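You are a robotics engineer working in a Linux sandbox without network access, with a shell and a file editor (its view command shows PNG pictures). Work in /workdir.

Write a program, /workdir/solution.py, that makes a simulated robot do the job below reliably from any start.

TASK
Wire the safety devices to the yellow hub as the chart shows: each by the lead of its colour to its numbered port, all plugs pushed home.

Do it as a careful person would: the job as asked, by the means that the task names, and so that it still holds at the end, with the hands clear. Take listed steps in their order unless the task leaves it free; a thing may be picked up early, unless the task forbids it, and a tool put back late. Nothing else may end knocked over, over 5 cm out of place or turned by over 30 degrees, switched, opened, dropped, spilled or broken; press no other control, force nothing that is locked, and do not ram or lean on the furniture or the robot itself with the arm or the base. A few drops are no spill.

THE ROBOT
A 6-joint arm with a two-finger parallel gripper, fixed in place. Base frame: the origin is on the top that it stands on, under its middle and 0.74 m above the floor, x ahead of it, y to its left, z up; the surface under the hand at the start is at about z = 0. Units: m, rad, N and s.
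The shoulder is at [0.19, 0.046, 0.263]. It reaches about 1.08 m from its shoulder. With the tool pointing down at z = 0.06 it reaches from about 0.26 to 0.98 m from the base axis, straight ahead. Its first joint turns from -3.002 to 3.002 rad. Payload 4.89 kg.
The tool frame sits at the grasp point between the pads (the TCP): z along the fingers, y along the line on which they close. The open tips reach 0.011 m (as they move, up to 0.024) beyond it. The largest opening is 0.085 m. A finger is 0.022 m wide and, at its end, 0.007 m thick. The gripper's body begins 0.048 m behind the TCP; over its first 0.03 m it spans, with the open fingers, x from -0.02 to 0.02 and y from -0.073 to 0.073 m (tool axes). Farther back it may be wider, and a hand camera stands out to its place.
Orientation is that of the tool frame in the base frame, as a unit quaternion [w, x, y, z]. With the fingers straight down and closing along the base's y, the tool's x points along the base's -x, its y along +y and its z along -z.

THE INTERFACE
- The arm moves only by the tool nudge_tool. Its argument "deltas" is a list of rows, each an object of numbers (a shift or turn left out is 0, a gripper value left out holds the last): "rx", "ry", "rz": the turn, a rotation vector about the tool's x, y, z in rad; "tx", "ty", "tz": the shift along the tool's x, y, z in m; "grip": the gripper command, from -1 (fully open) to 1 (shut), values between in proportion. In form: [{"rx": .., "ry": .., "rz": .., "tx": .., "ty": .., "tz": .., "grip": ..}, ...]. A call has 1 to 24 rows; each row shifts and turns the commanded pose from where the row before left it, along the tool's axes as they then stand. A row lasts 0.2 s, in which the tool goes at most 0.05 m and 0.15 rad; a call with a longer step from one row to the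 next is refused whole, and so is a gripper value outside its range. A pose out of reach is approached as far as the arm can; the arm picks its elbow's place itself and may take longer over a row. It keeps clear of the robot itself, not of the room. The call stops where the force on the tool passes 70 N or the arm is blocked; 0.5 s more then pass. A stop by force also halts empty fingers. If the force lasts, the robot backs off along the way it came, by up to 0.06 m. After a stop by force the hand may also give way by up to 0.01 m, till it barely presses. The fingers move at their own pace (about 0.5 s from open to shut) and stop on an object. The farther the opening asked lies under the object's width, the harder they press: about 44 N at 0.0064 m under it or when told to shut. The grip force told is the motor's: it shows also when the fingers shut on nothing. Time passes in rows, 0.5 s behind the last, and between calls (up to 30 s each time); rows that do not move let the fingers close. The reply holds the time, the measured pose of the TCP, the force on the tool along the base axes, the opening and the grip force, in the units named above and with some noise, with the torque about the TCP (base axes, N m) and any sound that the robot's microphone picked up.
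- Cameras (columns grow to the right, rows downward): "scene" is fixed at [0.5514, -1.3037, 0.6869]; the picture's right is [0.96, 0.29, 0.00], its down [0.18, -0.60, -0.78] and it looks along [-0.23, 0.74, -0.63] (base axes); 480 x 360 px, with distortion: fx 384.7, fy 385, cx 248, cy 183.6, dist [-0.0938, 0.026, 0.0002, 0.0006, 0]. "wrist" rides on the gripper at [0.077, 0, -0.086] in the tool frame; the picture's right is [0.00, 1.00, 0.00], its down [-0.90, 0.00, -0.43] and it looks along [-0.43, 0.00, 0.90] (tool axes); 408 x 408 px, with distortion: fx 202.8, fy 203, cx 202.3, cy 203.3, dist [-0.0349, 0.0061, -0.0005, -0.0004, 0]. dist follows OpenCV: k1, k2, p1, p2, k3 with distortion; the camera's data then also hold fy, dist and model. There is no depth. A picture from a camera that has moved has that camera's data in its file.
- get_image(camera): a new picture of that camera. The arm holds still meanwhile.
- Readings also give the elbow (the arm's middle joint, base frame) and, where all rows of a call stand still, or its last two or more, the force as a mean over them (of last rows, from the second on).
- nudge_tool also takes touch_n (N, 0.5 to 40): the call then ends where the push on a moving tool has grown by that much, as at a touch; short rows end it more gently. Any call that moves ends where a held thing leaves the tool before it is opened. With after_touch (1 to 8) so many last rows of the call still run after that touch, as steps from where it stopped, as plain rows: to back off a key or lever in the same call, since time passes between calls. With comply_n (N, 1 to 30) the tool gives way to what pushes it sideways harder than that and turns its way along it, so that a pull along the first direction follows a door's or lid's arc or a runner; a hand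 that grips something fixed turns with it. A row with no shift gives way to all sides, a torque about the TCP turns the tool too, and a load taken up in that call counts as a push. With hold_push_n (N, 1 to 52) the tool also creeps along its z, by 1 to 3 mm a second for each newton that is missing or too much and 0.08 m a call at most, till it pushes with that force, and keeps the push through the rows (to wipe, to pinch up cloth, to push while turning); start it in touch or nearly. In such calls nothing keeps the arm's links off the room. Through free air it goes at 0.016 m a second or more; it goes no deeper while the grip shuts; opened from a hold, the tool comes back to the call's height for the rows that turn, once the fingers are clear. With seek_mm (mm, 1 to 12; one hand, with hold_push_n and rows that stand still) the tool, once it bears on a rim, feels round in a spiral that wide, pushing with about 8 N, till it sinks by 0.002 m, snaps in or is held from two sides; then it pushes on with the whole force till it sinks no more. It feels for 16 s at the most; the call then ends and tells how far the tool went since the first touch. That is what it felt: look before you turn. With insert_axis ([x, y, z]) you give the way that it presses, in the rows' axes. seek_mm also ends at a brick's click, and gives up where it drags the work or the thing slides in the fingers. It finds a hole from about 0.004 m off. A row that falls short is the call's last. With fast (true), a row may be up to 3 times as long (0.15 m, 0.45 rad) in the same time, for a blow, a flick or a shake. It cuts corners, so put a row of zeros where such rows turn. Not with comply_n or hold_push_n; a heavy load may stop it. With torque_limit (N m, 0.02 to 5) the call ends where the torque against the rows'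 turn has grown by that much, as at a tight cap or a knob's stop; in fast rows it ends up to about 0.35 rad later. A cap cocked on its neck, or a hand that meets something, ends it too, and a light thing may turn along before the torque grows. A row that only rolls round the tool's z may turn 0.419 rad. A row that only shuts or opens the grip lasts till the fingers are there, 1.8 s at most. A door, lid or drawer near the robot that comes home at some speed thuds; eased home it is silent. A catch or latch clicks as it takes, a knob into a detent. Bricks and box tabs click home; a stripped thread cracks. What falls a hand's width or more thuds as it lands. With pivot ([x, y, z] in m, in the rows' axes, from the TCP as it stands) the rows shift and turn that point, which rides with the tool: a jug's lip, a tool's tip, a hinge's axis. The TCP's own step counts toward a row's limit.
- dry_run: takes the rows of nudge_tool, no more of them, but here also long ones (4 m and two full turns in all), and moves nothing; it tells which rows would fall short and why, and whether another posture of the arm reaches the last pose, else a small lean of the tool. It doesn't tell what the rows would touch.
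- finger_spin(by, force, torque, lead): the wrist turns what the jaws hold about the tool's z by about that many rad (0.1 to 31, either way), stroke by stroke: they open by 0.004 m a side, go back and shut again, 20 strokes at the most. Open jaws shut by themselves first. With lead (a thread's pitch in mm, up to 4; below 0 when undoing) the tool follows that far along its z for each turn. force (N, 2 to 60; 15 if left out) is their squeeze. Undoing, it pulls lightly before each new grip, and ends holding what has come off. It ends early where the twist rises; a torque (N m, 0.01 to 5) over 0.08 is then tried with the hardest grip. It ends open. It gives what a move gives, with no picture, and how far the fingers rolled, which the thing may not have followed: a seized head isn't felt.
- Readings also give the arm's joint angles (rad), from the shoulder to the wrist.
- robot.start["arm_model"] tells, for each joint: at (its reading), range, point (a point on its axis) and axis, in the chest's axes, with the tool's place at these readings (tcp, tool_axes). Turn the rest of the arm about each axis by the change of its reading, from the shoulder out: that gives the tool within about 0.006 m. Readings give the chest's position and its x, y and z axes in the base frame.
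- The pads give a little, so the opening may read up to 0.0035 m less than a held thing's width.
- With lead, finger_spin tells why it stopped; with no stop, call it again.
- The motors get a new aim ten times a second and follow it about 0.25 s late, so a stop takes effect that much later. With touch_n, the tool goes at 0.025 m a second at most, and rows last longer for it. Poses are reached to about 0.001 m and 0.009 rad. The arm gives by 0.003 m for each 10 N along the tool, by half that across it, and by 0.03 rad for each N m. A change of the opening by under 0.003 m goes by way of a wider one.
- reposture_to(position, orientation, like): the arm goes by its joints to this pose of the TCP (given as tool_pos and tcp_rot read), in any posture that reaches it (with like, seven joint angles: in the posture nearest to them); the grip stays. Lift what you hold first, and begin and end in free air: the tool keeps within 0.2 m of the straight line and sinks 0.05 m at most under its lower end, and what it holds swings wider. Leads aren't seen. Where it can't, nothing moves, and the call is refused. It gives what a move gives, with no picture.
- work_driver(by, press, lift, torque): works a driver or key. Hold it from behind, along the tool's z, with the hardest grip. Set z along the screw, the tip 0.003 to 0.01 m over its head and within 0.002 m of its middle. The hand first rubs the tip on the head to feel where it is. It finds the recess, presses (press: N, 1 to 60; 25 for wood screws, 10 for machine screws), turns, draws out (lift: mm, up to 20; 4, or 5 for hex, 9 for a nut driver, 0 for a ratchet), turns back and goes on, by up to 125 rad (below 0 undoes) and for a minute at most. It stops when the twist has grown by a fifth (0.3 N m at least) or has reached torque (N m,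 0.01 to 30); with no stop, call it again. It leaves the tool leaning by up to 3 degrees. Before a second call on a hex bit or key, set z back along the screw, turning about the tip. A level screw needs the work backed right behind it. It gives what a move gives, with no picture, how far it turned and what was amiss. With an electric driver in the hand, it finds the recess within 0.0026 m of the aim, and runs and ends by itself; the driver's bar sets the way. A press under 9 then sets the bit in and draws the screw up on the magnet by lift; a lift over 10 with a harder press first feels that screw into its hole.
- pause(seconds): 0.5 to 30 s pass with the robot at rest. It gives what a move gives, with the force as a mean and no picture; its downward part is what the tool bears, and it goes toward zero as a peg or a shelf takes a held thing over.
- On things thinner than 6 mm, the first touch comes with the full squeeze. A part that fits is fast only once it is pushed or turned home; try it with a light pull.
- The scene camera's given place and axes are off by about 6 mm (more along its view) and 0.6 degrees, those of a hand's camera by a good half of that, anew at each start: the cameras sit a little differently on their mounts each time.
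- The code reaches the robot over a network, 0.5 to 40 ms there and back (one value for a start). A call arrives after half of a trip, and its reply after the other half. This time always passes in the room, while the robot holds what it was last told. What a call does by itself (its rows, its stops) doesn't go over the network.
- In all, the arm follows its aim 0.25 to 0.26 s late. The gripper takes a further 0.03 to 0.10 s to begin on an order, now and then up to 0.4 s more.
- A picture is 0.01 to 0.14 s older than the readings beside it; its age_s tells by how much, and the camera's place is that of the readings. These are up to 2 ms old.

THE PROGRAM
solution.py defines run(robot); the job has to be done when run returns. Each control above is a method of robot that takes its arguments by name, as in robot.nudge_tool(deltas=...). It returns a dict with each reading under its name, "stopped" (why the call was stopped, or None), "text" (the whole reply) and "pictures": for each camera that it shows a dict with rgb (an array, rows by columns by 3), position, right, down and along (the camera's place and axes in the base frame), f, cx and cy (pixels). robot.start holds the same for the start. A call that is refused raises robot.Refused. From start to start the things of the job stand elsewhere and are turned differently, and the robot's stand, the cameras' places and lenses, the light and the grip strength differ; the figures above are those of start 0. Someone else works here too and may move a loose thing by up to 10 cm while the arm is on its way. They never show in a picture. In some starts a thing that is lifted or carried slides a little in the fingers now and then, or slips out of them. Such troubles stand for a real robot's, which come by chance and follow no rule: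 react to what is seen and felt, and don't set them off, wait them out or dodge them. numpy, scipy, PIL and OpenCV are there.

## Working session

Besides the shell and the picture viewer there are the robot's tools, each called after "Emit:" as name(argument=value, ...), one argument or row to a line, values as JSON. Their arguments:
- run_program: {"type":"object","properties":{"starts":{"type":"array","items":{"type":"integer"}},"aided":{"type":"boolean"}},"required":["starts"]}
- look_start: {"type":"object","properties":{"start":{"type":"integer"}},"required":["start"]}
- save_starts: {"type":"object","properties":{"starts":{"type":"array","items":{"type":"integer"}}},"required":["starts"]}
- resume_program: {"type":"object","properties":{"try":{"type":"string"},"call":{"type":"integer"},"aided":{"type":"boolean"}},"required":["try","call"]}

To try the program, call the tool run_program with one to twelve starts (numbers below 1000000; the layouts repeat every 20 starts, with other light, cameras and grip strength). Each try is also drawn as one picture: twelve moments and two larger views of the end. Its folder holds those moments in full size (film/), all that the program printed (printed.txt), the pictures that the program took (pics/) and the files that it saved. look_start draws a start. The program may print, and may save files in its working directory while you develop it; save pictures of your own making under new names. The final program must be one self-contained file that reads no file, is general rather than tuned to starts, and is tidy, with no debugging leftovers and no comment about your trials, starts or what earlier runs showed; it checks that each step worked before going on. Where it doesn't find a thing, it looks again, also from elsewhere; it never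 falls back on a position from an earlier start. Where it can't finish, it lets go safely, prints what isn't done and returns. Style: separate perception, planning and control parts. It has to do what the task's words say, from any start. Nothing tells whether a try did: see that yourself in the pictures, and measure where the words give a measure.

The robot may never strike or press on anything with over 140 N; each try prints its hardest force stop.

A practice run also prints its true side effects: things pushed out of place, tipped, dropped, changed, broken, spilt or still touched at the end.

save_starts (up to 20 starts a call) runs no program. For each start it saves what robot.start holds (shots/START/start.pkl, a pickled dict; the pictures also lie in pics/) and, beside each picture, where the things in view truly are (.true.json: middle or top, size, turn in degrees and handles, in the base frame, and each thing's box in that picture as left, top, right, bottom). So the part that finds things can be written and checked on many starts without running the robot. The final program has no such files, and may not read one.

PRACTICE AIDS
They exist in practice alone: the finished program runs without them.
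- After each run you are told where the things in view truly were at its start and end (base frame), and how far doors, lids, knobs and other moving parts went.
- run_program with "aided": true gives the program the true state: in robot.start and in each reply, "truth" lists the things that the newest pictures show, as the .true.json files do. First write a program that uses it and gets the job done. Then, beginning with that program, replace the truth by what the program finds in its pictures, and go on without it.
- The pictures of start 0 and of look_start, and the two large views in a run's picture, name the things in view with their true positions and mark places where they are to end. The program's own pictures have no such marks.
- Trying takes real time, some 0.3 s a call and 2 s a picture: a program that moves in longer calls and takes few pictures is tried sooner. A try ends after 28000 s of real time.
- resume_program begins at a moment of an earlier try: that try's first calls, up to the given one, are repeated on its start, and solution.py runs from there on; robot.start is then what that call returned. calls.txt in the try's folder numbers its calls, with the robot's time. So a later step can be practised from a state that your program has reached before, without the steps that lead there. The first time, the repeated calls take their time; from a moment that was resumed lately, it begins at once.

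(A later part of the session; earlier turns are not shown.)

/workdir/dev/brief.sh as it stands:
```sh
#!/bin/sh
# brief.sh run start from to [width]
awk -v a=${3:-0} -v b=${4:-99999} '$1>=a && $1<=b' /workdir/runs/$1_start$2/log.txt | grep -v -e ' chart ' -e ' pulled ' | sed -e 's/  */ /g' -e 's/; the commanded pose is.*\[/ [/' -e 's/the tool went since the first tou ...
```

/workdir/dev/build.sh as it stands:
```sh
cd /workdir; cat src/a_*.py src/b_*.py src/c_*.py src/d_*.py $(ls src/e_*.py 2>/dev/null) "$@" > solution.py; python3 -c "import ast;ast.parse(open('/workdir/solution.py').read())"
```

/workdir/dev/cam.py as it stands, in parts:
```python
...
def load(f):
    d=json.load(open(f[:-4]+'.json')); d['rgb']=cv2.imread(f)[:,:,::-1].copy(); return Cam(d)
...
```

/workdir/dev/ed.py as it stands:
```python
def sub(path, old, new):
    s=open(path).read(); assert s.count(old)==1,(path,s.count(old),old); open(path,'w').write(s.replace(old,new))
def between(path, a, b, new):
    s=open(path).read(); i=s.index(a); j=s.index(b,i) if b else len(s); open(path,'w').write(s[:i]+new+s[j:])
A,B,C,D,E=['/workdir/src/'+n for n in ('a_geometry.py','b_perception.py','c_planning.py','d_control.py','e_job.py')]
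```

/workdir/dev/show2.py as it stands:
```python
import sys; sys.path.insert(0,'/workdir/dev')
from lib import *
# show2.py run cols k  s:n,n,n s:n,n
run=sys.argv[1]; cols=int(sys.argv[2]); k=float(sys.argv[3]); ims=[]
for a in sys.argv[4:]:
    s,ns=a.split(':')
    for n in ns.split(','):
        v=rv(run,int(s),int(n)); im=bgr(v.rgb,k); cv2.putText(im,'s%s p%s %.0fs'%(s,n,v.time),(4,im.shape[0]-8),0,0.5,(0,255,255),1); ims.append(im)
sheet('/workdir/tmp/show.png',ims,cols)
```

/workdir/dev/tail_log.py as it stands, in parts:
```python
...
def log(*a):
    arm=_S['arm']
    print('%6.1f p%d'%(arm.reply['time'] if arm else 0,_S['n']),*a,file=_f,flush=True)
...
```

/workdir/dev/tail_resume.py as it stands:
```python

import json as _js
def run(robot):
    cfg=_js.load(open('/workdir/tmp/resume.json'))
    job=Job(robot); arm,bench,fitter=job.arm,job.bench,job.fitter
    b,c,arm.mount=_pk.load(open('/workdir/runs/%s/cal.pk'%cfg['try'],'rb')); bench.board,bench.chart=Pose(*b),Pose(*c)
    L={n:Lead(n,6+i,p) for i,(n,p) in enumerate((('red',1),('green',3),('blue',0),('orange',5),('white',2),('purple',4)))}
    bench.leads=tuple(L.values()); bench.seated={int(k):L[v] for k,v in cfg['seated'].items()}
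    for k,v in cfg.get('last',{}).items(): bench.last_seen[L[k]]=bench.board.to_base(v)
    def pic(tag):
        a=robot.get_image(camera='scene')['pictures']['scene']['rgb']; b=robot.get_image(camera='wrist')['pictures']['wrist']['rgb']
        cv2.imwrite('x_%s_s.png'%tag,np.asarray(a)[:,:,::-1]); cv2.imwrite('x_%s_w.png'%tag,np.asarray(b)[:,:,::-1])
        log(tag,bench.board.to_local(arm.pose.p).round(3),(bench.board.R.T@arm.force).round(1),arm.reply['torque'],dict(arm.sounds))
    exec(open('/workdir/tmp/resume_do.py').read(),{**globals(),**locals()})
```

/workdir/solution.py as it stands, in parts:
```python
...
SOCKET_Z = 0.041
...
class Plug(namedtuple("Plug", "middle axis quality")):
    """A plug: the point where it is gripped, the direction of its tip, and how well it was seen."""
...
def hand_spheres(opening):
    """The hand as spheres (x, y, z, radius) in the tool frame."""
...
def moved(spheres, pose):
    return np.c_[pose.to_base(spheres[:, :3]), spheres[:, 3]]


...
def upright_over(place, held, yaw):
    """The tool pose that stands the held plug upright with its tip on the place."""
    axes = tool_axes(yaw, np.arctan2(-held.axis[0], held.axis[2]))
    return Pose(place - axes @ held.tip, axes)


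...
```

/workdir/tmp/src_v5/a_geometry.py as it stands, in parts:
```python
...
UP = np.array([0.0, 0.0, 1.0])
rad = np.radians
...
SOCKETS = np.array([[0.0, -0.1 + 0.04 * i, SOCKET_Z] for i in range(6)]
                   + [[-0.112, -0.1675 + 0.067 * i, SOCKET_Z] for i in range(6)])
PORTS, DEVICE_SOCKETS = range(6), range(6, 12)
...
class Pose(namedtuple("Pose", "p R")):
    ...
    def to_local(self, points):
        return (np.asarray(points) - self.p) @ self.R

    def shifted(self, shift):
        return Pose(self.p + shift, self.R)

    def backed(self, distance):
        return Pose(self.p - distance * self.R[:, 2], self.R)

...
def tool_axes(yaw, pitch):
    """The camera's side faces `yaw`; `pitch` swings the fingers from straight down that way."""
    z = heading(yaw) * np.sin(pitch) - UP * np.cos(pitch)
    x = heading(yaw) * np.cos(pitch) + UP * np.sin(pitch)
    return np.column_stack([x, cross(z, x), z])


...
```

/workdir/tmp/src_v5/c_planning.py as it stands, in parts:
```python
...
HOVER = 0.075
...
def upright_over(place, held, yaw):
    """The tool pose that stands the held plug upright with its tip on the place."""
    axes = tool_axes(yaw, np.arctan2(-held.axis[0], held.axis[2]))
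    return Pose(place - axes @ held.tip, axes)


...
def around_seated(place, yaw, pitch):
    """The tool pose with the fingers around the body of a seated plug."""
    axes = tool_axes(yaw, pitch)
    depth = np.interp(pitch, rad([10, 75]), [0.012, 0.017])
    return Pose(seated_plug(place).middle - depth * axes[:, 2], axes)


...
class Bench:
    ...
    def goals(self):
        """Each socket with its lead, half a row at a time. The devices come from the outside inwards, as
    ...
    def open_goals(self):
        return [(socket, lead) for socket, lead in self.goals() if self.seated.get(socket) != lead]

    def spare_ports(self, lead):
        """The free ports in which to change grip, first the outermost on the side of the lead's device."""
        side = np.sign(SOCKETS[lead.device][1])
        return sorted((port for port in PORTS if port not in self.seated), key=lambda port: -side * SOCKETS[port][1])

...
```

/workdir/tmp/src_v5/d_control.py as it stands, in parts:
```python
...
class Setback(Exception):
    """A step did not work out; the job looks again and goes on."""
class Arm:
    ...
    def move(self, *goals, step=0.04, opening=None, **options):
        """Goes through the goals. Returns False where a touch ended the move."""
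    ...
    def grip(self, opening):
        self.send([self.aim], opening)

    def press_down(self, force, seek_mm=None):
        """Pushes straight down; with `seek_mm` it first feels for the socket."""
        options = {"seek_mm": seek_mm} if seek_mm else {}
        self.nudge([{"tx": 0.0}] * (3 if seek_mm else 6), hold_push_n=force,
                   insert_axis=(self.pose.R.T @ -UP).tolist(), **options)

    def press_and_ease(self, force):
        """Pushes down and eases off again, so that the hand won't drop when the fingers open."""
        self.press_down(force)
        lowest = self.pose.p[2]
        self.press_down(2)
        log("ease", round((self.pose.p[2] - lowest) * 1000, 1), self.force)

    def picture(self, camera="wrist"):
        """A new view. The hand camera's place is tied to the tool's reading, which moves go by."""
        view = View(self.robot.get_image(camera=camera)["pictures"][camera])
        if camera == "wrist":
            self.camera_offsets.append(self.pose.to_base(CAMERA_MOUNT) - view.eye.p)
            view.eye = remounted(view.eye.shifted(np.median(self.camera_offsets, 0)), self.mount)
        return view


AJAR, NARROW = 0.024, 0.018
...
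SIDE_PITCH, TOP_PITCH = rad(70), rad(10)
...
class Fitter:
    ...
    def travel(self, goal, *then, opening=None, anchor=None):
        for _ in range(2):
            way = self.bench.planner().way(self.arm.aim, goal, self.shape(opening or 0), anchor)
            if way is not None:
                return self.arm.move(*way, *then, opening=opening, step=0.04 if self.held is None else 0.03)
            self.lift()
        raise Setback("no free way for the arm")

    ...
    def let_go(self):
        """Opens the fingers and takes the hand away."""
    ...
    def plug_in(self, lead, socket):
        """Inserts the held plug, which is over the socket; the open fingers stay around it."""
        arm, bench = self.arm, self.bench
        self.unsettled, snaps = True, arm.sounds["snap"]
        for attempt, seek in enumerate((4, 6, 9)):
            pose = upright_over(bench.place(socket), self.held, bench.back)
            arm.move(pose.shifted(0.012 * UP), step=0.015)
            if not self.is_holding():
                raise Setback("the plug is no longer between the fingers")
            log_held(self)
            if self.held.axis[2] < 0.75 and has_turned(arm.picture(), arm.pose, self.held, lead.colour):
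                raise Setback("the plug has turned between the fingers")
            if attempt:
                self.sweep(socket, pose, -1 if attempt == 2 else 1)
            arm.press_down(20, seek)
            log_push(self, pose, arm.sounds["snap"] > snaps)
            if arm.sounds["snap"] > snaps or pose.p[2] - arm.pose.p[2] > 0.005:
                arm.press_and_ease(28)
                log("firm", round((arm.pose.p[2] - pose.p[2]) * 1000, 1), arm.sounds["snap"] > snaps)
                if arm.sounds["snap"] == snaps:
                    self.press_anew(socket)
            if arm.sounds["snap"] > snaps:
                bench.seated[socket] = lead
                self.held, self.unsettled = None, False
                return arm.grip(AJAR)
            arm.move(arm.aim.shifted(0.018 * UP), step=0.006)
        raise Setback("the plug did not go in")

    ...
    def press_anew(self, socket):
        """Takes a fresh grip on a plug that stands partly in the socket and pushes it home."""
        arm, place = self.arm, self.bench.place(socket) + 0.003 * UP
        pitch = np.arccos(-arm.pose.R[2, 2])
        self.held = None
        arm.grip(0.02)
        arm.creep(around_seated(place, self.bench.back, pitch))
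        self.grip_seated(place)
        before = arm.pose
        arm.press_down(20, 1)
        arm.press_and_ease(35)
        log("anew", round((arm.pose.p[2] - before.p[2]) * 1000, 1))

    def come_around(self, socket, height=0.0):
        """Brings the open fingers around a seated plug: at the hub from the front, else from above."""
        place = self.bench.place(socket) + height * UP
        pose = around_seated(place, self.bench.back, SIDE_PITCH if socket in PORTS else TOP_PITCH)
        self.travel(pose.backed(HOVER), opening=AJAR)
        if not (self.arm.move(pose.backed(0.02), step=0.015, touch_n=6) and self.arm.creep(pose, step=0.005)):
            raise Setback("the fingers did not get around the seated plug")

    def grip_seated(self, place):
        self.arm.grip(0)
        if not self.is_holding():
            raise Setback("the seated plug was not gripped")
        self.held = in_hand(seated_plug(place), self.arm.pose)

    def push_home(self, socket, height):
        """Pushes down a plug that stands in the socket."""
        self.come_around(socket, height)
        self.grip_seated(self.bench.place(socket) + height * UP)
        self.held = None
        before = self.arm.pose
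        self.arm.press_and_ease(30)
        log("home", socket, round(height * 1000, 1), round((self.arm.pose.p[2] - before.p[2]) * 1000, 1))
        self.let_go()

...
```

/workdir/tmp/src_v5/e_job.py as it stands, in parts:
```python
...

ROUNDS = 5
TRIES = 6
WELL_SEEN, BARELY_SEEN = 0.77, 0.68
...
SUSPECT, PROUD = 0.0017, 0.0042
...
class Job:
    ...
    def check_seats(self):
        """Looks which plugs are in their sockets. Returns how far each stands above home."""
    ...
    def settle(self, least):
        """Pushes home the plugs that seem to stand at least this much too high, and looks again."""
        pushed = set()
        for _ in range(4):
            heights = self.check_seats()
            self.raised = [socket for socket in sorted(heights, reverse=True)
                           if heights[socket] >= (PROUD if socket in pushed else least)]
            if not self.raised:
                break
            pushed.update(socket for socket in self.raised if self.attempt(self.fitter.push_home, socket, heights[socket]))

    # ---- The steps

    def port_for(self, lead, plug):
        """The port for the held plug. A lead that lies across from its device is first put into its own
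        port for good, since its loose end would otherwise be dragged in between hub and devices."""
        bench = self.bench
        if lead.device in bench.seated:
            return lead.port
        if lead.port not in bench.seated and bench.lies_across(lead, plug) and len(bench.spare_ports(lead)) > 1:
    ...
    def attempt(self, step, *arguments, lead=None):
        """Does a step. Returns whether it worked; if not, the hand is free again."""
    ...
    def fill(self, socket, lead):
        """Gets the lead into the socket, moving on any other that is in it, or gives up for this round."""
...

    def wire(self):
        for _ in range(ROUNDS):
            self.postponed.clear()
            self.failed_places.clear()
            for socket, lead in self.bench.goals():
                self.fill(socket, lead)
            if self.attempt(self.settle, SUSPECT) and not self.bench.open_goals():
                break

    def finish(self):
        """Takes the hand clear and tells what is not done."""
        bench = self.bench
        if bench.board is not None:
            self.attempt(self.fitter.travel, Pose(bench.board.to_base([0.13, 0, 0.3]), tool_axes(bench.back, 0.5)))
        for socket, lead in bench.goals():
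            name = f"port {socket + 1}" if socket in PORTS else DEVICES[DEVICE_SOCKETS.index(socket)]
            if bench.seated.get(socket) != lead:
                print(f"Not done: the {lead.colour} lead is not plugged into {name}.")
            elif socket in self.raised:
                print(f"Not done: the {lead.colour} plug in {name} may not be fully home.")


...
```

```bash
cd /workdir && cat > tmp/e1.py <<'EOF'
exec(open('/workdir/dev/ed.py').read())
between(D,'    def press_and_ease(self, force):','    def picture(', '''    def press_and_ease(self, travel):
        """Pushes down slowly and eases off again, so that the hand won't drop when the fingers open."""
        self.aim = start = self.pose
        through = self.move(start.shifted(-(travel + 0.006) * UP), step=0.001, touch_n=20)
        lowest, most = self.pose.p[2], self.force
        self.press_down(2)
        log("ease", through, round((lowest - start.p[2]) * 1000, 1), most, round((self.pose.p[2] - lowest) * 1000, 1), self.force)

''')
sub(D,'arm.press_and_ease(28)','arm.press_and_ease(0.002)')
sub(D,'arm.press_and_ease(35)','arm.press_and_ease(0.008)')
sub(D,'self.arm.press_and_ease(30)','self.arm.press_and_ease(height + 0.002)')
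EOF
python3 tmp/e1.py
cat > tmp/resume.json <<'EOF'
{"try":"025_start25","seated":{"9":"orange","11":"purple"},"last":{},"lead":"white"}
EOF
cat > tmp/resume_do.py <<'EOF'
log(arm.reply['text'])
arm.shut=True
arm.press_and_ease(0.002)
log(arm.reply['text'])
arm.grip(AJAR)
fitter.let_go()
pic('1')
EOF
sh dev/build.sh dev/tail_log.py dev/tail_resume.py
```

```text
(no output)
```

Emit:
resume_program(
  try="025_start25",
  call=119,
)

```text
start 25: the program ran to its end; ended at 207 s after 6 calls; force stops 0; side effects: none; picture: runs/026_start25/film.png
truly, at the start (base frame, m): red lead middle [0.73, -0.578, 0.003]; red plug middle [0.82, -0.499, 0.007], turned 141.0 degrees; red plug middle [0.788, -0.473, 0.007], turned 141.0 degrees; green lead middle [0.318, -0.036, 0.003]; green plug middle [0.41, 0.041, 0.007], turned 140.0 degrees; green plug middle [0.378, 0.068, 0.007], turned 140.0 degrees; blue lead middle [0.775, -0.44, 0.005]; blue plug middle [0.884, -0.39, 0.007], turned 124.0 degrees; blue plug middle [0.861, -0.356, 0.007], turned 128.0 degrees; orange lead middle [0.269, 0.108, 0.003]; orange plug middle [0.343, 0.202, 0.007], turned 152.0 degrees; orange plug middle [0.306, 0.222, 0.007], turned 152.0 degrees; white lead middle [0.788, -0.367, 0.003]; white plug middle [0.845, -0.26, 0.007], turned 163.0 degrees; white plug middle [0.804, -0.249, 0.007], turned 162.0 degrees; purple lead middle [0.37, 0.047, 0.004]
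truly, at the end (base frame, m): red lead middle [0.73, -0.578, 0.003]; red plug middle [0.82, -0.499, 0.007], turned 141.0 degrees; red plug middle [0.788, -0.473, 0.007], turned 141.0 degrees; green lead middle [0.318, -0.036, 0.003]; blue lead middle [0.722, -0.367, 0.003]; blue plug middle [0.855, -0.39, 0.007], turned 89.0 degrees; blue plug middle [0.814, -0.286, 0.007], turned 112.0 degrees; orange lead middle [0.371, -0.124, 0.095]; orange plug middle [0.464, -0.21, 0.055], turned 136.0 degrees; orange plug middle [0.346, 0.036, 0.014], turned -179.0 degrees; white lead middle [0.605, -0.258, 0.073]; white plug middle [0.748, -0.244, 0.011], turned 88.0 degrees; white plug middle [0.581, -0.168, 0.055], turned 135.0 degrees; purple lead middle [0.309, -0.072, 0.044]; purple plug middle [0.369, -0.115, 0.055], turned 134.0 degrees; purple plug middle [0.413, 0.02, 0.008], turned 132.0 degrees
```

```bash
cd /workdir && cut -c1-260 runs/026_start25/log.txt
```

```text
 200.5 p0 time: 200.5
tool_pos: [0.5949, -0.1548, 0.0564]
tcp_rot: [0.661, 0.261, -0.649, 0.271]
wrist_force: [-0.6, -0.2, -1.9]
mean force: [-0.26, 0.11, 5.73]
torque: [0.01, -0.03, -0.04]
opening: 0.0139
grasp_force: 20.9
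joint angles: [-0.171, 1.23, 0.0, 1.044, 0.667, 2.512, 0.037]
elbow: [0.4573, -0.0601, 0.4051]
joints allow a turn about the tool's z of: [2.967, -2.967]
the tool went since the first touch: [0.0001, 0.0, -0.0108]
chest position: [-0.0001, 0.0, 0.2629]
chest axes: [[1.0, 0.0, 0.0], [0.0, 1.0, 0.0], [0.0, 0.0, 1.0]]
heard: snap
stopped in row 3: it sank and bears again, or is held from two sides; the commanded pose is now the measured one
 202.4 p0    * stopped in row 7: the force on the tool changed by as much as was asked; the com [-2.2, 0.1, -5.0]
 204.1 p0 ease False -2.0 [-2.2  0.1 -5. ] 0.1 [ 1.7 -0.3  4.8]
 204.1 p0 time: 204.1
tool_pos: [0.5946, -0.155, 0.0545]
tcp_rot: [0.658, 0.261, -0.653, 0.27]
wrist_force: [1.7, -0.3, 4.8]
mean force: [-0.45, 0.31, 1.38]
torque: [1.23, -1.27, -0.75]
opening: 0.0139
grasp_force: 20.1
joint angles: [-0.171, 1.227, 0.0, 1.052, 0.688, 2.512, 0.024]
elbow: [0.4519, -0.0614, 0.4061]
joints allow a turn about the tool's z of: [2.967, -2.967]
chest position: [-0.0001, 0.0, 0.2629]
chest axes: [[1.0, 0.0, 0.0001], [0.0, 1.0, 0.0001], [-0.0001, -0.0001, 1.0]]
 207.2 p0    *  [0.7, -2.6, 5.7]
 207.2 p0 1 [ 0.081 -0.022  0.055] [-1.3 -2.3  5.7] [0.32, -0.31, -0.07] {'heard': 1, 'snap': 1}
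```

```bash
cd /workdir && sh dev/build.sh && cat > tmp/t_clear.py <<'EOF'
import sys,glob,pickle,re,os
sys.path.insert(0,'/workdir')
from solution import *
rows=[]
for d in sorted(glob.glob('runs/025_*'))+sorted(glob.glob('runs/014_*')):
    L=open(d+'/log.txt').read().splitlines()
    for i,l in enumerate(L):
        m=re.match(r'\s*([\d.]+) p(\d+) pushed OK \[(.*?)\]',l)
        if not m: continue
        n=int(m[2]); f=[g for g in (d+'/held%03d.pk'%k for k in (n,n-1)) if os.path.exists(g)]
        if not f: continue
        h=Plug(*pickle.load(open(f[0],'rb')))
        pitch=np.degrees(np.arctan2(-h.axis[0],h.axis[2]))
        if pitch<40: continue
        firm=[x for x in L[i:i+5] if ' firm ' in x]
        if not firm: continue
        dz=float(firm[0].split('firm')[1].split()[0])/1000
        pose=upright_over(np.array([0,0,SOCKET_Z+dz]),h,np.pi)
        s=moved(hand_spheres(0.014),pose)
        body=(s[:,2]-s[:,3])[s[:,0]>0.05].min(); fing=(s[:,2]-s[:,3])[s[:,0]<0.04].min()-SOCKET_Z
        rows.append((body,fing,pitch,dz,d,m[1],any('passed its limit' in x for x in L[i:i+3])))
rows.sort()
print(len(rows))
for r in rows[:8]+[r for r in rows[8:] if r[-1] or r[1]<0.0015]: print('%.1f %.1f p%.0f dz%.1f'%(r[0]*1e3,r[1]*1e3,r[2],r[3]*1e3),*r[4:])
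print(np.percentile([r[2] for r in rows],[5,25,50,75,95,100]))
EOF
python3 tmp/t_clear.py; grep -h -B2 'passed its limit' runs/025_start2[37]/log.txt runs/025_start33/log.txt | cut -c1-150
```

```text
287
0.7 -0.6 p90 dz-17.0 runs/025_start25 200.5 True
1.2 -4.0 p91 dz-15.0 runs/025_start33 336.6 True
3.5 -2.4 p85 dz-18.9 runs/014_start5 62.1 False
3.6 1.5 p89 dz-12.6 runs/025_start34 59.5 False
3.7 -2.2 p85 dz-20.9 runs/025_start30 383.0 False
4.2 1.0 p88 dz-17.7 runs/025_start27 281.6 True
4.2 -0.9 p86 dz-15.3 runs/025_start27 360.8 False
4.3 -1.7 p85 dz-18.2 runs/014_start5 612.2 False
4.4 -1.9 p85 dz-17.1 runs/014_start5 876.5 False
4.5 -1.7 p85 dz-17.2 runs/014_start5 205.9 False
4.6 -1.6 p85 dz-17.1 runs/014_start1 207.5 False
4.7 1.1 p87 dz-13.8 runs/025_start35 65.3 False
4.8 -1.5 p85 dz-16.3 runs/014_start5 684.7 False
4.8 -1.3 p85 dz-18.2 runs/014_start5 137.3 False
4.9 -1.3 p85 dz-17.5 runs/025_start27 618.9 False
4.9 -0.9 p85 dz-15.4 runs/025_start32 654.8 False
5.0 -1.1 p85 dz-16.3 runs/014_start1 479.8 False
5.1 -0.9 p85 dz-15.4 runs/025_start35 775.6 False
5.2 -1.2 p85 dz-16.2 runs/014_start1 413.3 False
5.3 -0.9 p85 dz-17.2 runs/014_start1 128.9 False
5.3 -0.7 p85 dz-17.5 runs/025_start27 166.6 False
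5.4 -0.6 p85 dz-16.2 runs/025_start25 130.0 False
5.4 -0.8 p85 dz-16.6 runs/025_start27 241.3 False
5.4 -0.3 p85 dz-19.8 runs/025_start32 299.1 True
5.5 0.1 p86 dz-16.3 runs/014_start7 374.8 False
5.6 -0.6 p85 dz-15.5 runs/025_start25 61.4 False
5.6 -0.5 p85 dz-15.2 runs/025_start35 556.5 False
5.7 -0.5 p85 dz-13.4 runs/014_start17 664.8 False
5.7 0.0 p85 dz-14.2 runs/014_start2 153.0 False
5.7 -0.3 p85 dz-15.8 runs/014_start1 59.4 False
5.9 0.8 p86 dz-18.3 runs/025_start27 98.5 False
6.0 -0.1 p85 dz-18.8 runs/014_start5 2435.8 False
6.0 0.7 p86 dz-18.6 runs/014_start5 2302.8 False
6.0 0.5 p86 dz-19.8 runs/014_start1 319.4 False
6.2 -0.1 p85 dz-16.1 runs/014_start1 641.0 False
6.3 -3.9 p85 dz-12.3 runs/025_start24 162.5 False
6.4 0.1 p85 dz-14.9 runs/025_start35 410.8 False
6.5 0.1 p85 dz-19.7 runs/025_start27 966.3 False
6.6 0.5 p85 dz-15.1 runs/025_start30 455.0 False
6.8 0.8 p85 dz-13.4 runs/025_start32 691.6 False
6.8 1.0 p85 dz-15.1 runs/014_start6 808.1 False
6.9 0.9 p85 dz-14.4 runs/025_start35 133.2 False
7.0 0.7 p85 dz-15.2 runs/025_start35 484.7 False
7.0 0.6 p85 dz-15.1 runs/025_start35 372.7 False
7.1 1.2 p85 dz-18.5 runs/025_start27 832.0 False
7.1 1.3 p85 dz-14.1 runs/014_start6 294.3 False
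7.2 0.7 p85 dz-19.7 runs/014_start5 753.7 False
7.2 -0.2 p84 dz-16.5 runs/025_start35 227.5 False
7.3 1.1 p85 dz-14.3 runs/025_start22 243.3 False
7.4 1.1 p85 dz-14.3 runs/025_start30 202.1 False
7.4 1.3 p85 dz-14.2 runs/025_start31 213.8 False
7.5 1.4 p85 dz-13.4 runs/014_start19 178.1 False
7.5 1.4 p85 dz-13.7 runs/025_start32 128.2 False
7.6 1.4 p85 dz-15.1 runs/025_start30 663.4 False
7.7 1.4 p85 dz-13.7 runs/014_start0 516.5 False
7.9 1.5 p85 dz-13.4 runs/014_start16 446.3 False
9.3 -1.7 p85 dz-13.2 runs/014_start0 307.2 False
10.7 1.3 p86 dz-12.8 runs/014_start4 520.9 False
11.5 1.4 p86 dz-13.2 runs/025_start22 665.4 False
21.7 -1.7 p75 dz-17.1 runs/014_start5 1141.2 False
23.0 -0.7 p75 dz-17.3 runs/014_start1 700.5 False
23.0 0.1 p75 dz-20.6 runs/025_start27 930.6 False
23.4 0.4 p75 dz-20.1 runs/014_start5 1002.5 False
38.5 1.0 p67 dz-18.7 runs/025_start27 868.5 False
39.3 -0.8 p66 dz-15.6 runs/025_start27 571.8 False
39.4 -0.0 p66 dz-16.3 runs/014_start1 546.5 False
55.0 1.4 p58 dz-13.7 runs/014_start19 570.2 False
57.7 1.0 p56 dz-18.1 runs/014_start5 1425.5 False
58.5 -0.2 p55 dz-16.1 runs/014_start6 221.2 False
[66.05916572 84.37223647 84.96287807 85.18193586 86.46729802 90.6791042 ]
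 994.7 p176 hov white  | -42 -100 28 y42 s24 q0.70 last 0.60
 997.8 p176 grasp 0.8 s65 r-0 m8.0 w29 off [-0.2 -0.4 -0.3] [-0.6 -0.7  0.7]
1004.1 p176    * stopped in row 12: the force on the tool passed its limit at 73 N (the readings  [-15.8, -4.5, -11.5]
1004.1 p176 SETBACK the arm was stopped in row 12: the force on the tool passed its limit at 73 N (the readings are from after the stop); the commande
--
 110.0 p23    * heard: pop  [-0.4, 0.2, 0.4]
 125.0 p24 pushed OK [  0.6  -0.1 -12.4] 0.014 
 126.6 p24    * stopped in row 6: the force on the tool passed its limit at 70 N (the readings a [-0.8, -0.4, 1.6]
--
 263.7 p48 grasp 0.3 s85 r0 m5.0 w29 off [-0.1 -0.5  0.1] [-0.4  0.6  0. ]
 281.6 p50 pushed OK [ -0.2  -0.4 -15.1] 0.0138 
 283.0 p50    * stopped in row 5: the force on the tool passed its limit at 70 N (the readings a [-0.6, 1.7, 5.0]
--
 319.5 p58 grasp 1.2 s85 r-0 m8.0 w23 off [ 0.5 -1.1  0.8] [-0.9  0.2  0.6]
 336.6 p60 pushed OK [  3.5  -0.7 -11.8] 0.0138 
 338.8 p60    * stopped in row 6: the force on the tool passed its limit at 72 N (the readings a [0.5, 0.4, 5.6]
```

```bash
cd /workdir && sh dev/brief.sh 025 33 815 930 110 | grep -v 'seat .* True 0.[6-9][0-9]* -\?[01]\.' ; sh dev/brief.sh 025 23 1246 1256 150 | grep -v ' seat '; python3 dev/show2.py 025 3 1.3 33:125,126,127 23:219,220,221
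```

```text
 815.4 p124 * [-1.9, -1.1, 28.1]
 817.1 p124 ease 0.2 [-0.8 -0.4 1.8]
 817.1 p124 firm -12.9 True
 825.0 p127 seat blue 8 True 0.85 3.5
 833.2 p127 * row 5: the force on the tool changed by as much as was asked; the com [0.8, 0.8, 4.3]
 833.2 p127 SETBACK the fingers did not get around the seated plug
 846.5 p130 seat blue 8 True 0.86 4.0
 854.6 p130 * row 4: the force on the tool changed by as much as was asked; the com [-0.4, 1.0, 3.8]
 854.6 p130 SETBACK the fingers did not get around the seated plug
 867.9 p133 seat blue 8 True 0.84 3.5
 876.0 p133 * row 5: the force on the tool changed by as much as was asked; the com [1.1, 0.3, 3.4]
 876.0 p133 SETBACK the fingers did not get around the seated plug
 889.3 p136 seat blue 8 True 0.86 3.5
 900.2 p136 * [-6.1, -1.9, 29.9]
 902.0 p136 ease 0.1 [0.7 2. 1.7]
 902.0 p136 home 8 3.5 -3.1
1246.7 p221 lay out again
1253.1 p221 * row 5: the force on the tool changed by as much as was asked; the com [0.3, 1.1, 4.7]
1253.1 p221 SETBACK the fingers did not get around the seated plug
1255.1 p221 == green [7]
```

View /workdir/tmp/show.png

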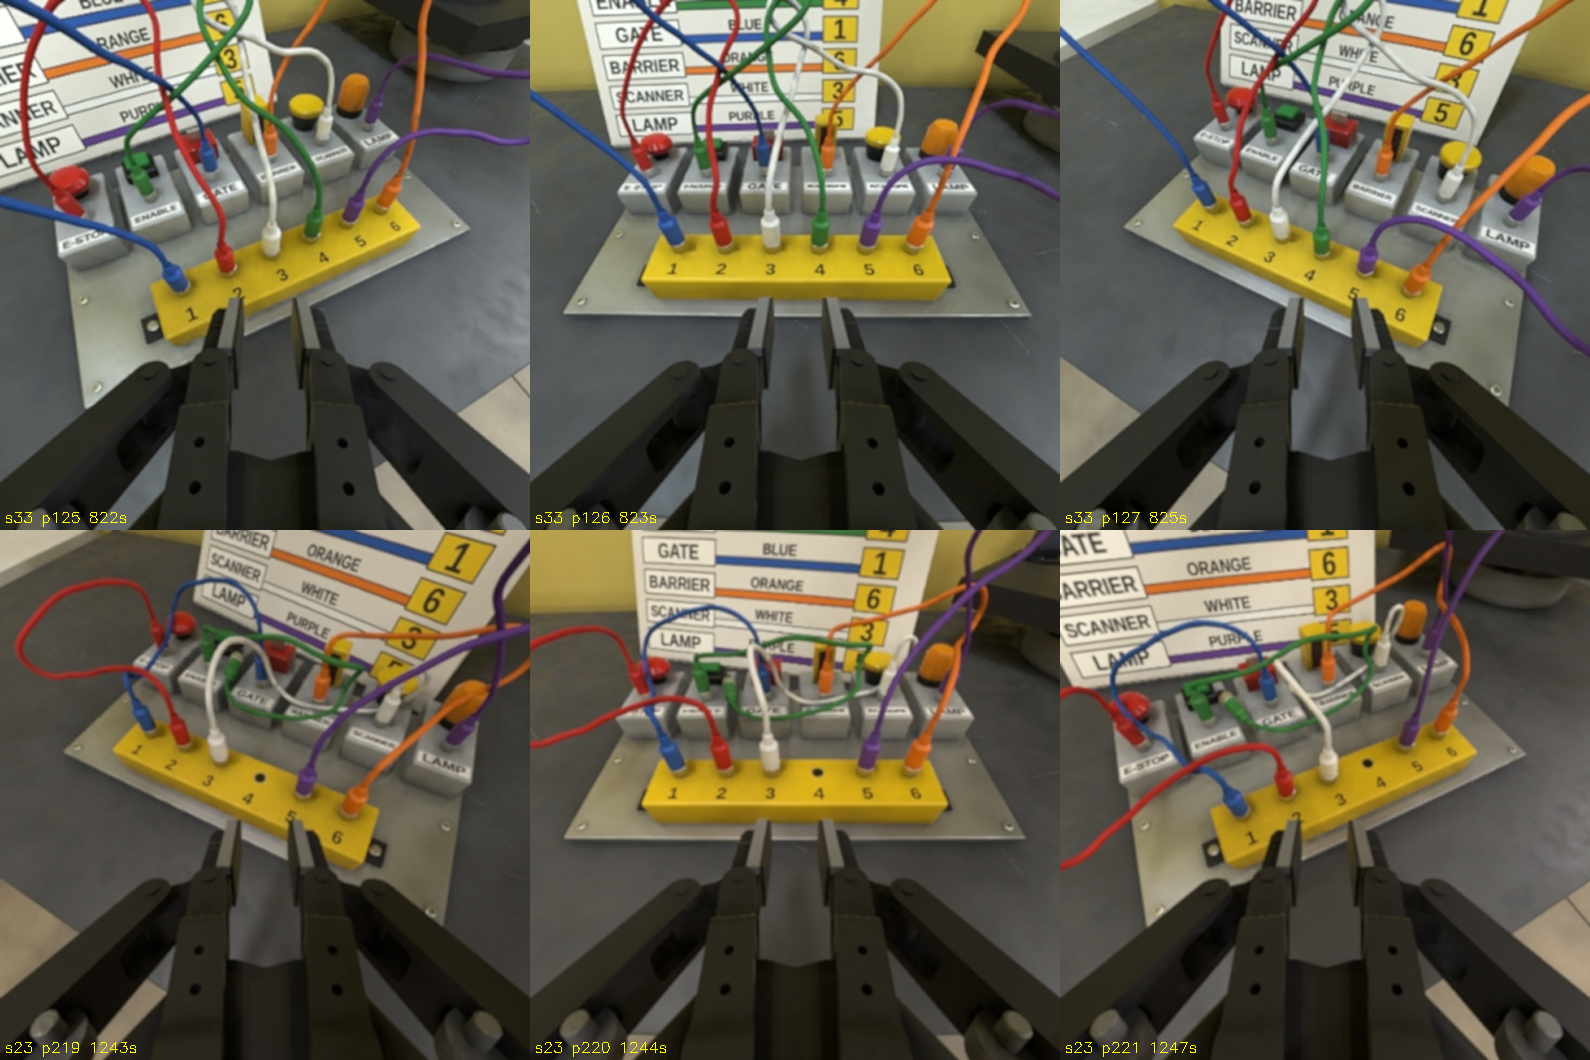

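```bash
cd /workdir && cat > tmp/e2.py <<'EOF'
exec(open('/workdir/dev/ed.py').read())
between(D,'    def come_around(self, socket, height=0.0):','    def grip_seated(', '''    def come_around(self, socket, height=0.0):
        """Brings the open fingers around a seated plug: at the hub from the front, else from above.
        Where cables are in the way it comes again, narrower and more firmly."""
        arm, place = self.arm, self.bench.place(socket) + height * UP
        pitch, slack = (SIDE_PITCH, 0.003) if socket in PORTS else (TOP_PITCH, 0.01)
        pose = around_seated(place, self.bench.back, pitch)
        self.travel(pose.backed(HOVER), opening=AJAR)
        for opening, limit in ((AJAR, 6), (NARROW + 0.001, 14)):
            if arm.move(pose.backed(0.025), step=0.015, opening=opening, touch_n=limit):
                arm.move(pose, step=0.005, touch_n=limit)
            log("around", socket, (arm.pose.to_local(pose.p) * 1000).round(1), arm.force)
            if np.linalg.norm(arm.pose.p - pose.p) < slack:
                return
            arm.move(pose.backed(0.05), step=0.015)
        raise Setback("the fingers did not get around the seated plug")

''')
sub(C,'''    """The tool pose that stands the held plug upright with its tip on the place."""
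    axes = tool_axes(yaw, np.arctan2(-held.axis[0], held.axis[2]))''','''    """The tool pose that stands the held plug upright with its tip on the place. The hand stays a
    little above level, or its body would meet the bench."""
    axes = tool_axes(yaw, min(np.arctan2(-held.axis[0], held.axis[2]), rad(85)))''')
sub(E,'ROUNDS = 5\nTRIES = 6','ROUNDS = 4\nTRIES = 12')
between(E,'        pushed = set()\n','    # ---- The steps','''        pushed = set()
        for tries_left in reversed(range(5)):
            heights = self.check_seats()
            self.raised = [socket for socket in sorted(heights, reverse=True)
                           if heights[socket] >= (PROUD if socket in pushed else least)]
            if not (self.raised and tries_left):
                break
            pushed.update(socket for socket in self.raised if self.attempt(self.fitter.push_home, socket, heights[socket]))

''')
between(E,'    def wire(self):','    def finish(','''    def wire(self):
        """Goes through the goals in rounds. In the first, no loop is closed over a device that still waits."""
        bench = self.bench
        for first in [True] + [False] * (ROUNDS - 1):
            self.postponed.clear()
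            self.failed_places.clear()
            for socket, lead in bench.goals():
                if not (first and socket in PORTS and bench.device_waits_beside(lead)):
                    self.fill(socket, lead)
            if self.attempt(self.settle, SUSPECT) and not bench.open_goals():
                break

''')
sub(C,'''    def spare_ports(self, lead):''','''    def device_waits_beside(self, lead):
        """Whether a device in the same half of the row as the lead's is still without its plug."""
        return any(socket in DEVICE_SOCKETS and SOCKETS[socket][1] * SOCKETS[lead.device][1] > 0
                   for socket, _ in self.open_goals())

    def spare_ports(self, lead):''')
EOF
python3 tmp/e2.py; cat dev/fake.py | head -150
```

```text
import pickle,numpy as np,sys
from scipy.spatial.transform import Rotation as Rot
class Fake:
    class Refused(Exception): pass
    def __init__(s,n):
        s.start=pickle.load(open(f'/workdir/shots/{n}/start.pkl','rb')); s.p=np.array(s.start['tool_pos']); w,x,y,z=s.start['tcp_rot']; s.R=Rot.from_quat([x,y,z,w]).as_matrix(); s.t=0; s.op=0.085
    def nudge_tool(s,deltas,**k):
        assert len(deltas)<=24
        for r in deltas:
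            t=np.array([r.get(k,0) for k in('tx','ty','tz')]); w=np.array([r.get(k,0) for k in('rx','ry','rz')])
            assert np.linalg.norm(t)<=0.05 and np.linalg.norm(w)<=0.15
            s.p=s.p+s.R@t; s.R=s.R@Rot.from_rotvec(w).as_matrix(); s.t+=0.2
        s.t+=0.5; x,y,z,w=Rot.from_matrix(s.R).as_quat()
        return dict(tool_pos=s.p,tcp_rot=[w,x,y,z],opening=s.op,text='',stopped=None,time=round(s.t,1))
    def get_image(s,camera): return dict(pictures={camera:s.start['pictures']['scene']})
```

```bash
cd /workdir && cat dev/t_logic.py; sed -n 1,592p src/b_perception.py | grep -n -e '^def ' -e '^class ' 
```

```text
exec(open('/workdir/dev/lib.py').read())
import traceback
L=[(Pose(*b),Pose(*c),T) for b,c,T in pickle.load(open('/workdir/dev/layouts.pkl','rb'))]
LEADS=[Lead("red",6,1),Lead("green",7,3),Lead("blue",8,0),Lead("orange",9,5),Lead("white",10,2),Lead("purple",11,4)]
LOG=[]
def log(*a): LOG.append(' '.join(map(str,a)))
log_plugs=log_grasp=log_held=log_push=lambda *a,**k:None
class World:
    class Refused(Exception): pass
    def __init__(s,n,seed,slip):
        s.b,s.c,T=L[n]; s.rng=np.random.default_rng(seed); s.slip=slip
        s.start=pickle.load(open(f'/workdir/shots/{n}/start.pkl','rb')); s.p=np.array(s.start['tool_pos']); w,x,y,z=s.start['tcp_rot']; s.R=Rotation.from_quat([x,y,z,w]).as_matrix(); s.t=0; s.op=0.085
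        s.plugs=[]; s.held=None; s.pics=0
        for col in COLOURS:
            P=true_plugs(T,col)
            while len(P)<2: P.append((s.b.to_base([0.04,0.3+0.042*len(P),0.007]),s.b.yaw,90))
            for p,y,_ in P[:2]: s.plugs.append(dict(col=col,m=p-0.0045*heading(y),a=heading(y),seat=False))
    def drag(s,A):
        B=[p for p in s.plugs if p['col']==A['col'] and p is not A][0]
        d=(B['m']-A['m'])*[1,1,0]
        if not B['seat'] and A['m'][2]>0.36: s.drop(B,A['m'],heading(s.b.yaw))
        elif not B['seat'] and np.linalg.norm(d)>0.3: s.drop(B,A['m']*[1,1,0]+0.3*unit(d),unit(d))
    def drop(s,P,at,a):
        a=unit(a*[1,1,0]+s.rng.normal(0,0.2,3)*[1,1,0]); P['a']=a
        P['m']=at*[1,1,0]+UP*(ground_under(s.b,at+np.linspace(-0.02,0.03,6)[:,None]*a).max()+0.007)
    def nudge_tool(s,deltas,**k):
        assert len(deltas)<=24; text=''; stopped=None
        if 'hold_push_n' in k and (s.held['seat'] or k['hold_push_n']<5): deltas=[]
        elif 'hold_push_n' in k:
            P=s.held; S=s.b.to_base(SOCKETS); tip=P['m']+GRIP_POINT*P['a']; so=S[np.argmin(np.linalg.norm(S-tip,axis=1))]
            assert np.linalg.norm((so-tip)[:2])<0.004,(so,tip)
            r=s.rng.random(); d=so-tip-UP*(0.012 if r>0.1 else 0.008 if r>0.05 else 0)*1; s.p=s.p+d; P['m']=P['m']+d; s.t+=5
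            if r>0.1: P['seat']=True; text='heard: snap'
            deltas=[]; stopped='it sank'
        for r in deltas:
            t=np.array([r.get(k,0) for k in('tx','ty','tz')]); w=np.array([r.get(k,0) for k in('rx','ry','rz')])
            if np.linalg.norm(t)>0.05 or np.linalg.norm(w)>0.15: raise AssertionError('long row')
            s.p=s.p+s.R@t; s.R=s.R@Rotation.from_rotvec(w).as_matrix(); s.t+=0.2; pose=Pose(s.p,s.R)
            if posture_for(pose) is None: log('UNREACHABLE',s.b.to_local(s.p))
            if s.held is not None:
                P=s.held; m=pose.to_base(s.h.middle)
                if P['seat'] and m[2]>0.066: P['seat']=False; text='heard: pop'
                P['m'],P['a']=m,s.R@s.h.axis; s.drag(P)
                if m[2]>0.1 and s.rng.random()<s.slip:
                    s.drop(P,m,P['a']); s.held=None; s.op=0.0; stopped='stopped in row 1: the held thing left the tool'; break
            if 'grip' in r:
                s.op=(1-r['grip'])/2*0.085
                if s.op>0.016 and s.held is not None:
                    P=s.held; s.held=None
                    if not P['seat'] and not(P['a'][2]<-0.95 and P['m'][2]<0.07): s.drop(P,P['m'],P['a'])
                if s.op<0.01:
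                    c=pose.to_base([0,0,0.017]); P=min(s.plugs,key=lambda p:np.linalg.norm(p['m']-c))
                    if np.linalg.norm(P['m']-c)<0.045: s.held=P; s.h=in_hand(Plug(P['m'],P['a'],1),pose); s.op=0.014
        s.t+=0.5; x,y,z,w=Rotation.from_matrix(s.R).as_quat()
        return dict(torque=[0,0,0],tool_pos=s.p,tcp_rot=[w,x,y,z],opening=s.op,text=text,stopped=stopped,time=round(s.t,1),wrist_force=[0,0,0])
class V:
    def __init__(s,pose): s.eye=Pose(pose.to_base(CAMERA_MOUNT),pose.R)
    def sees(s,p):
        l=s.eye.to_local(p); return l[2]>0 and abs(l[1])<l[2] and -1.8*l[2]<l[0]<0.3*l[2]
has_turned=lambda *a:False
def _picture(self,camera='wrist'): W.pics+=1; return V(self.pose)
Arm.picture=_picture
find_board=lambda v:W.b
snap_to_sockets=lambda v,b:b
calibrate=lambda vs,b:(b,np.zeros(6),1.0)
find_chart=lambda v,b:W.c
read_chart=lambda v,c:(LEADS,0.2)
clutter=lambda views,board,points: np.zeros(points.shape[:-1])
def find_plugs(views,b,c,col,**k): return [Plug(p['m'],p['a'],0.88) for p in W.plugs if p['col']==col and not p['seat'] and views[0].sees(p['m'])]
class PlugSight:
    def __init__(s,v,c): s.view=v; s.colour=c
    def score(s,n): return [0.85]
def refine_plug(sights,b,n):
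    p=min((p for p in W.plugs if p['col']==sights[0].colour),key=lambda p:np.linalg.norm(p['m']-n[:3])); return Plug(p['m'],p['a'],0.88)
def fit_seated(views,so,col): return (0.8,0) if any(p['seat'] and p['col']==col and np.linalg.norm(p['m']-so)<0.025 for p in W.plugs) else (0.2,0)
import io,contextlib,collections
for n in eval(sys.argv[1]):
    W=World(n,n+int(sys.argv[3]) if len(sys.argv)>3 else n,float(sys.argv[2])); LOG.clear(); t=time.time(); out=io.StringIO()
    try:
        with contextlib.redirect_stdout(out): run(W)
    except Exception: traceback.print_exc(limit=-3)
    ev=collections.Counter(l[:70] for l in LOG if l.startswith(('SET','UNR','put','lay')) and not l.startswith('UNR'))
    if len(sys.argv)>4: print("\n".join(LOG[-int(sys.argv[4]):]))
    print(n,sum(p['seat'] for p in W.plugs),'sim %.0f real %.0f pics %d unreach %d'%(W.t,time.time()-t,W.pics,sum(l.startswith('UNR') for l in LOG)),dict(ev),out.getvalue().strip()[:100],flush=True)
11:def ramp(x, low, high):
15:def sample(image, pixels):
24:class View:
83:def placed(frames, points):
91:def climb(score, start, spread, rounds=8, count=200):
116:def find_board(view):
141:def flattened(view, frame, xs, ys, z=0.0):
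147:def socket_map(view, board, us, vs):
160:def snap_to_sockets(view, board):
170:def sight_socket(view, board, socket, reach):
184:def remounted(eye, mount):
189:def calibrate(views, board):
227:def chart_frame(x, y, yaw, lean=CHART_LEAN, z=0.0):
233:def find_chart(view, board):
259:def lettering(text, width, height):
268:def read_column(view, chart, column, half_width, texts, sizes):
284:def read_chart(view, chart):
302:class Plug(namedtuple("Plug", "middle axis quality")):
314:def plug_axes(numbers):
324:def skin(stations, radius, angles=(0,)):
328:def sides(stations, radius, which=(-1, 1)):
332:def arc(station, radius, angles, way=1, outline=0):
337:def probe_table(groups):
375:class PlugSight:
465:def ground_under(board, points):
475:def joint_score(sights, board, numbers, rough=False):
484:def refine_plug(sights, board, numbers):
505:def find_plugs(views, board, chart, colour, least=0.6):
545:def upright_numbers(middles):
549:def fit_seated(views, place, colour):
561:def has_turned(view, tool, held, colour):
572:def lies_still(view, plug, colour):
583:def clutter(views, board, points):
```

```bash
cd /workdir && python3 - <<'EOF'
exec(open('/workdir/dev/ed.py').read())
sub('/workdir/dev/t_logic.py',"        if 'hold_push_n' in k and (s.held","        if k.get('touch_n')==20: deltas=[]; stopped='touch'\n        elif 'hold_push_n' in k and (s.held")
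EOF
sh dev/build.sh && timeout 500 python3 dev/t_logic.py 'range(1,7)' 0.003 | cut -c1-220; sh dev/build.sh dev/tail_log.py; rm -rf tmp/src_v6; cp -r src tmp/src_v6
```

```text
1 12 sim 654 real 5 pics 113 unreach 0 {'SETBACK the plug slipped out of the fingers': 2} 
2 12 sim 572 real 11 pics 104 unreach 0 {'put down [0.04 0.26 0.01]': 1, 'put down [0.04 0.31 0.01]': 1} 
3 12 sim 658 real 6 pics 119 unreach 0 {'SETBACK the plug slipped out of the fingers': 3} 
4 12 sim 563 real 6 pics 100 unreach 0 {'SETBACK the plug slipped out of the fingers': 1} 
5 12 sim 644 real 6 pics 113 unreach 0 {'SETBACK the plug slipped out of the fingers': 3} 
6 12 sim 534 real 9 pics 99 unreach 0 {'put down [0.04 0.36 0.01]': 1} 
```

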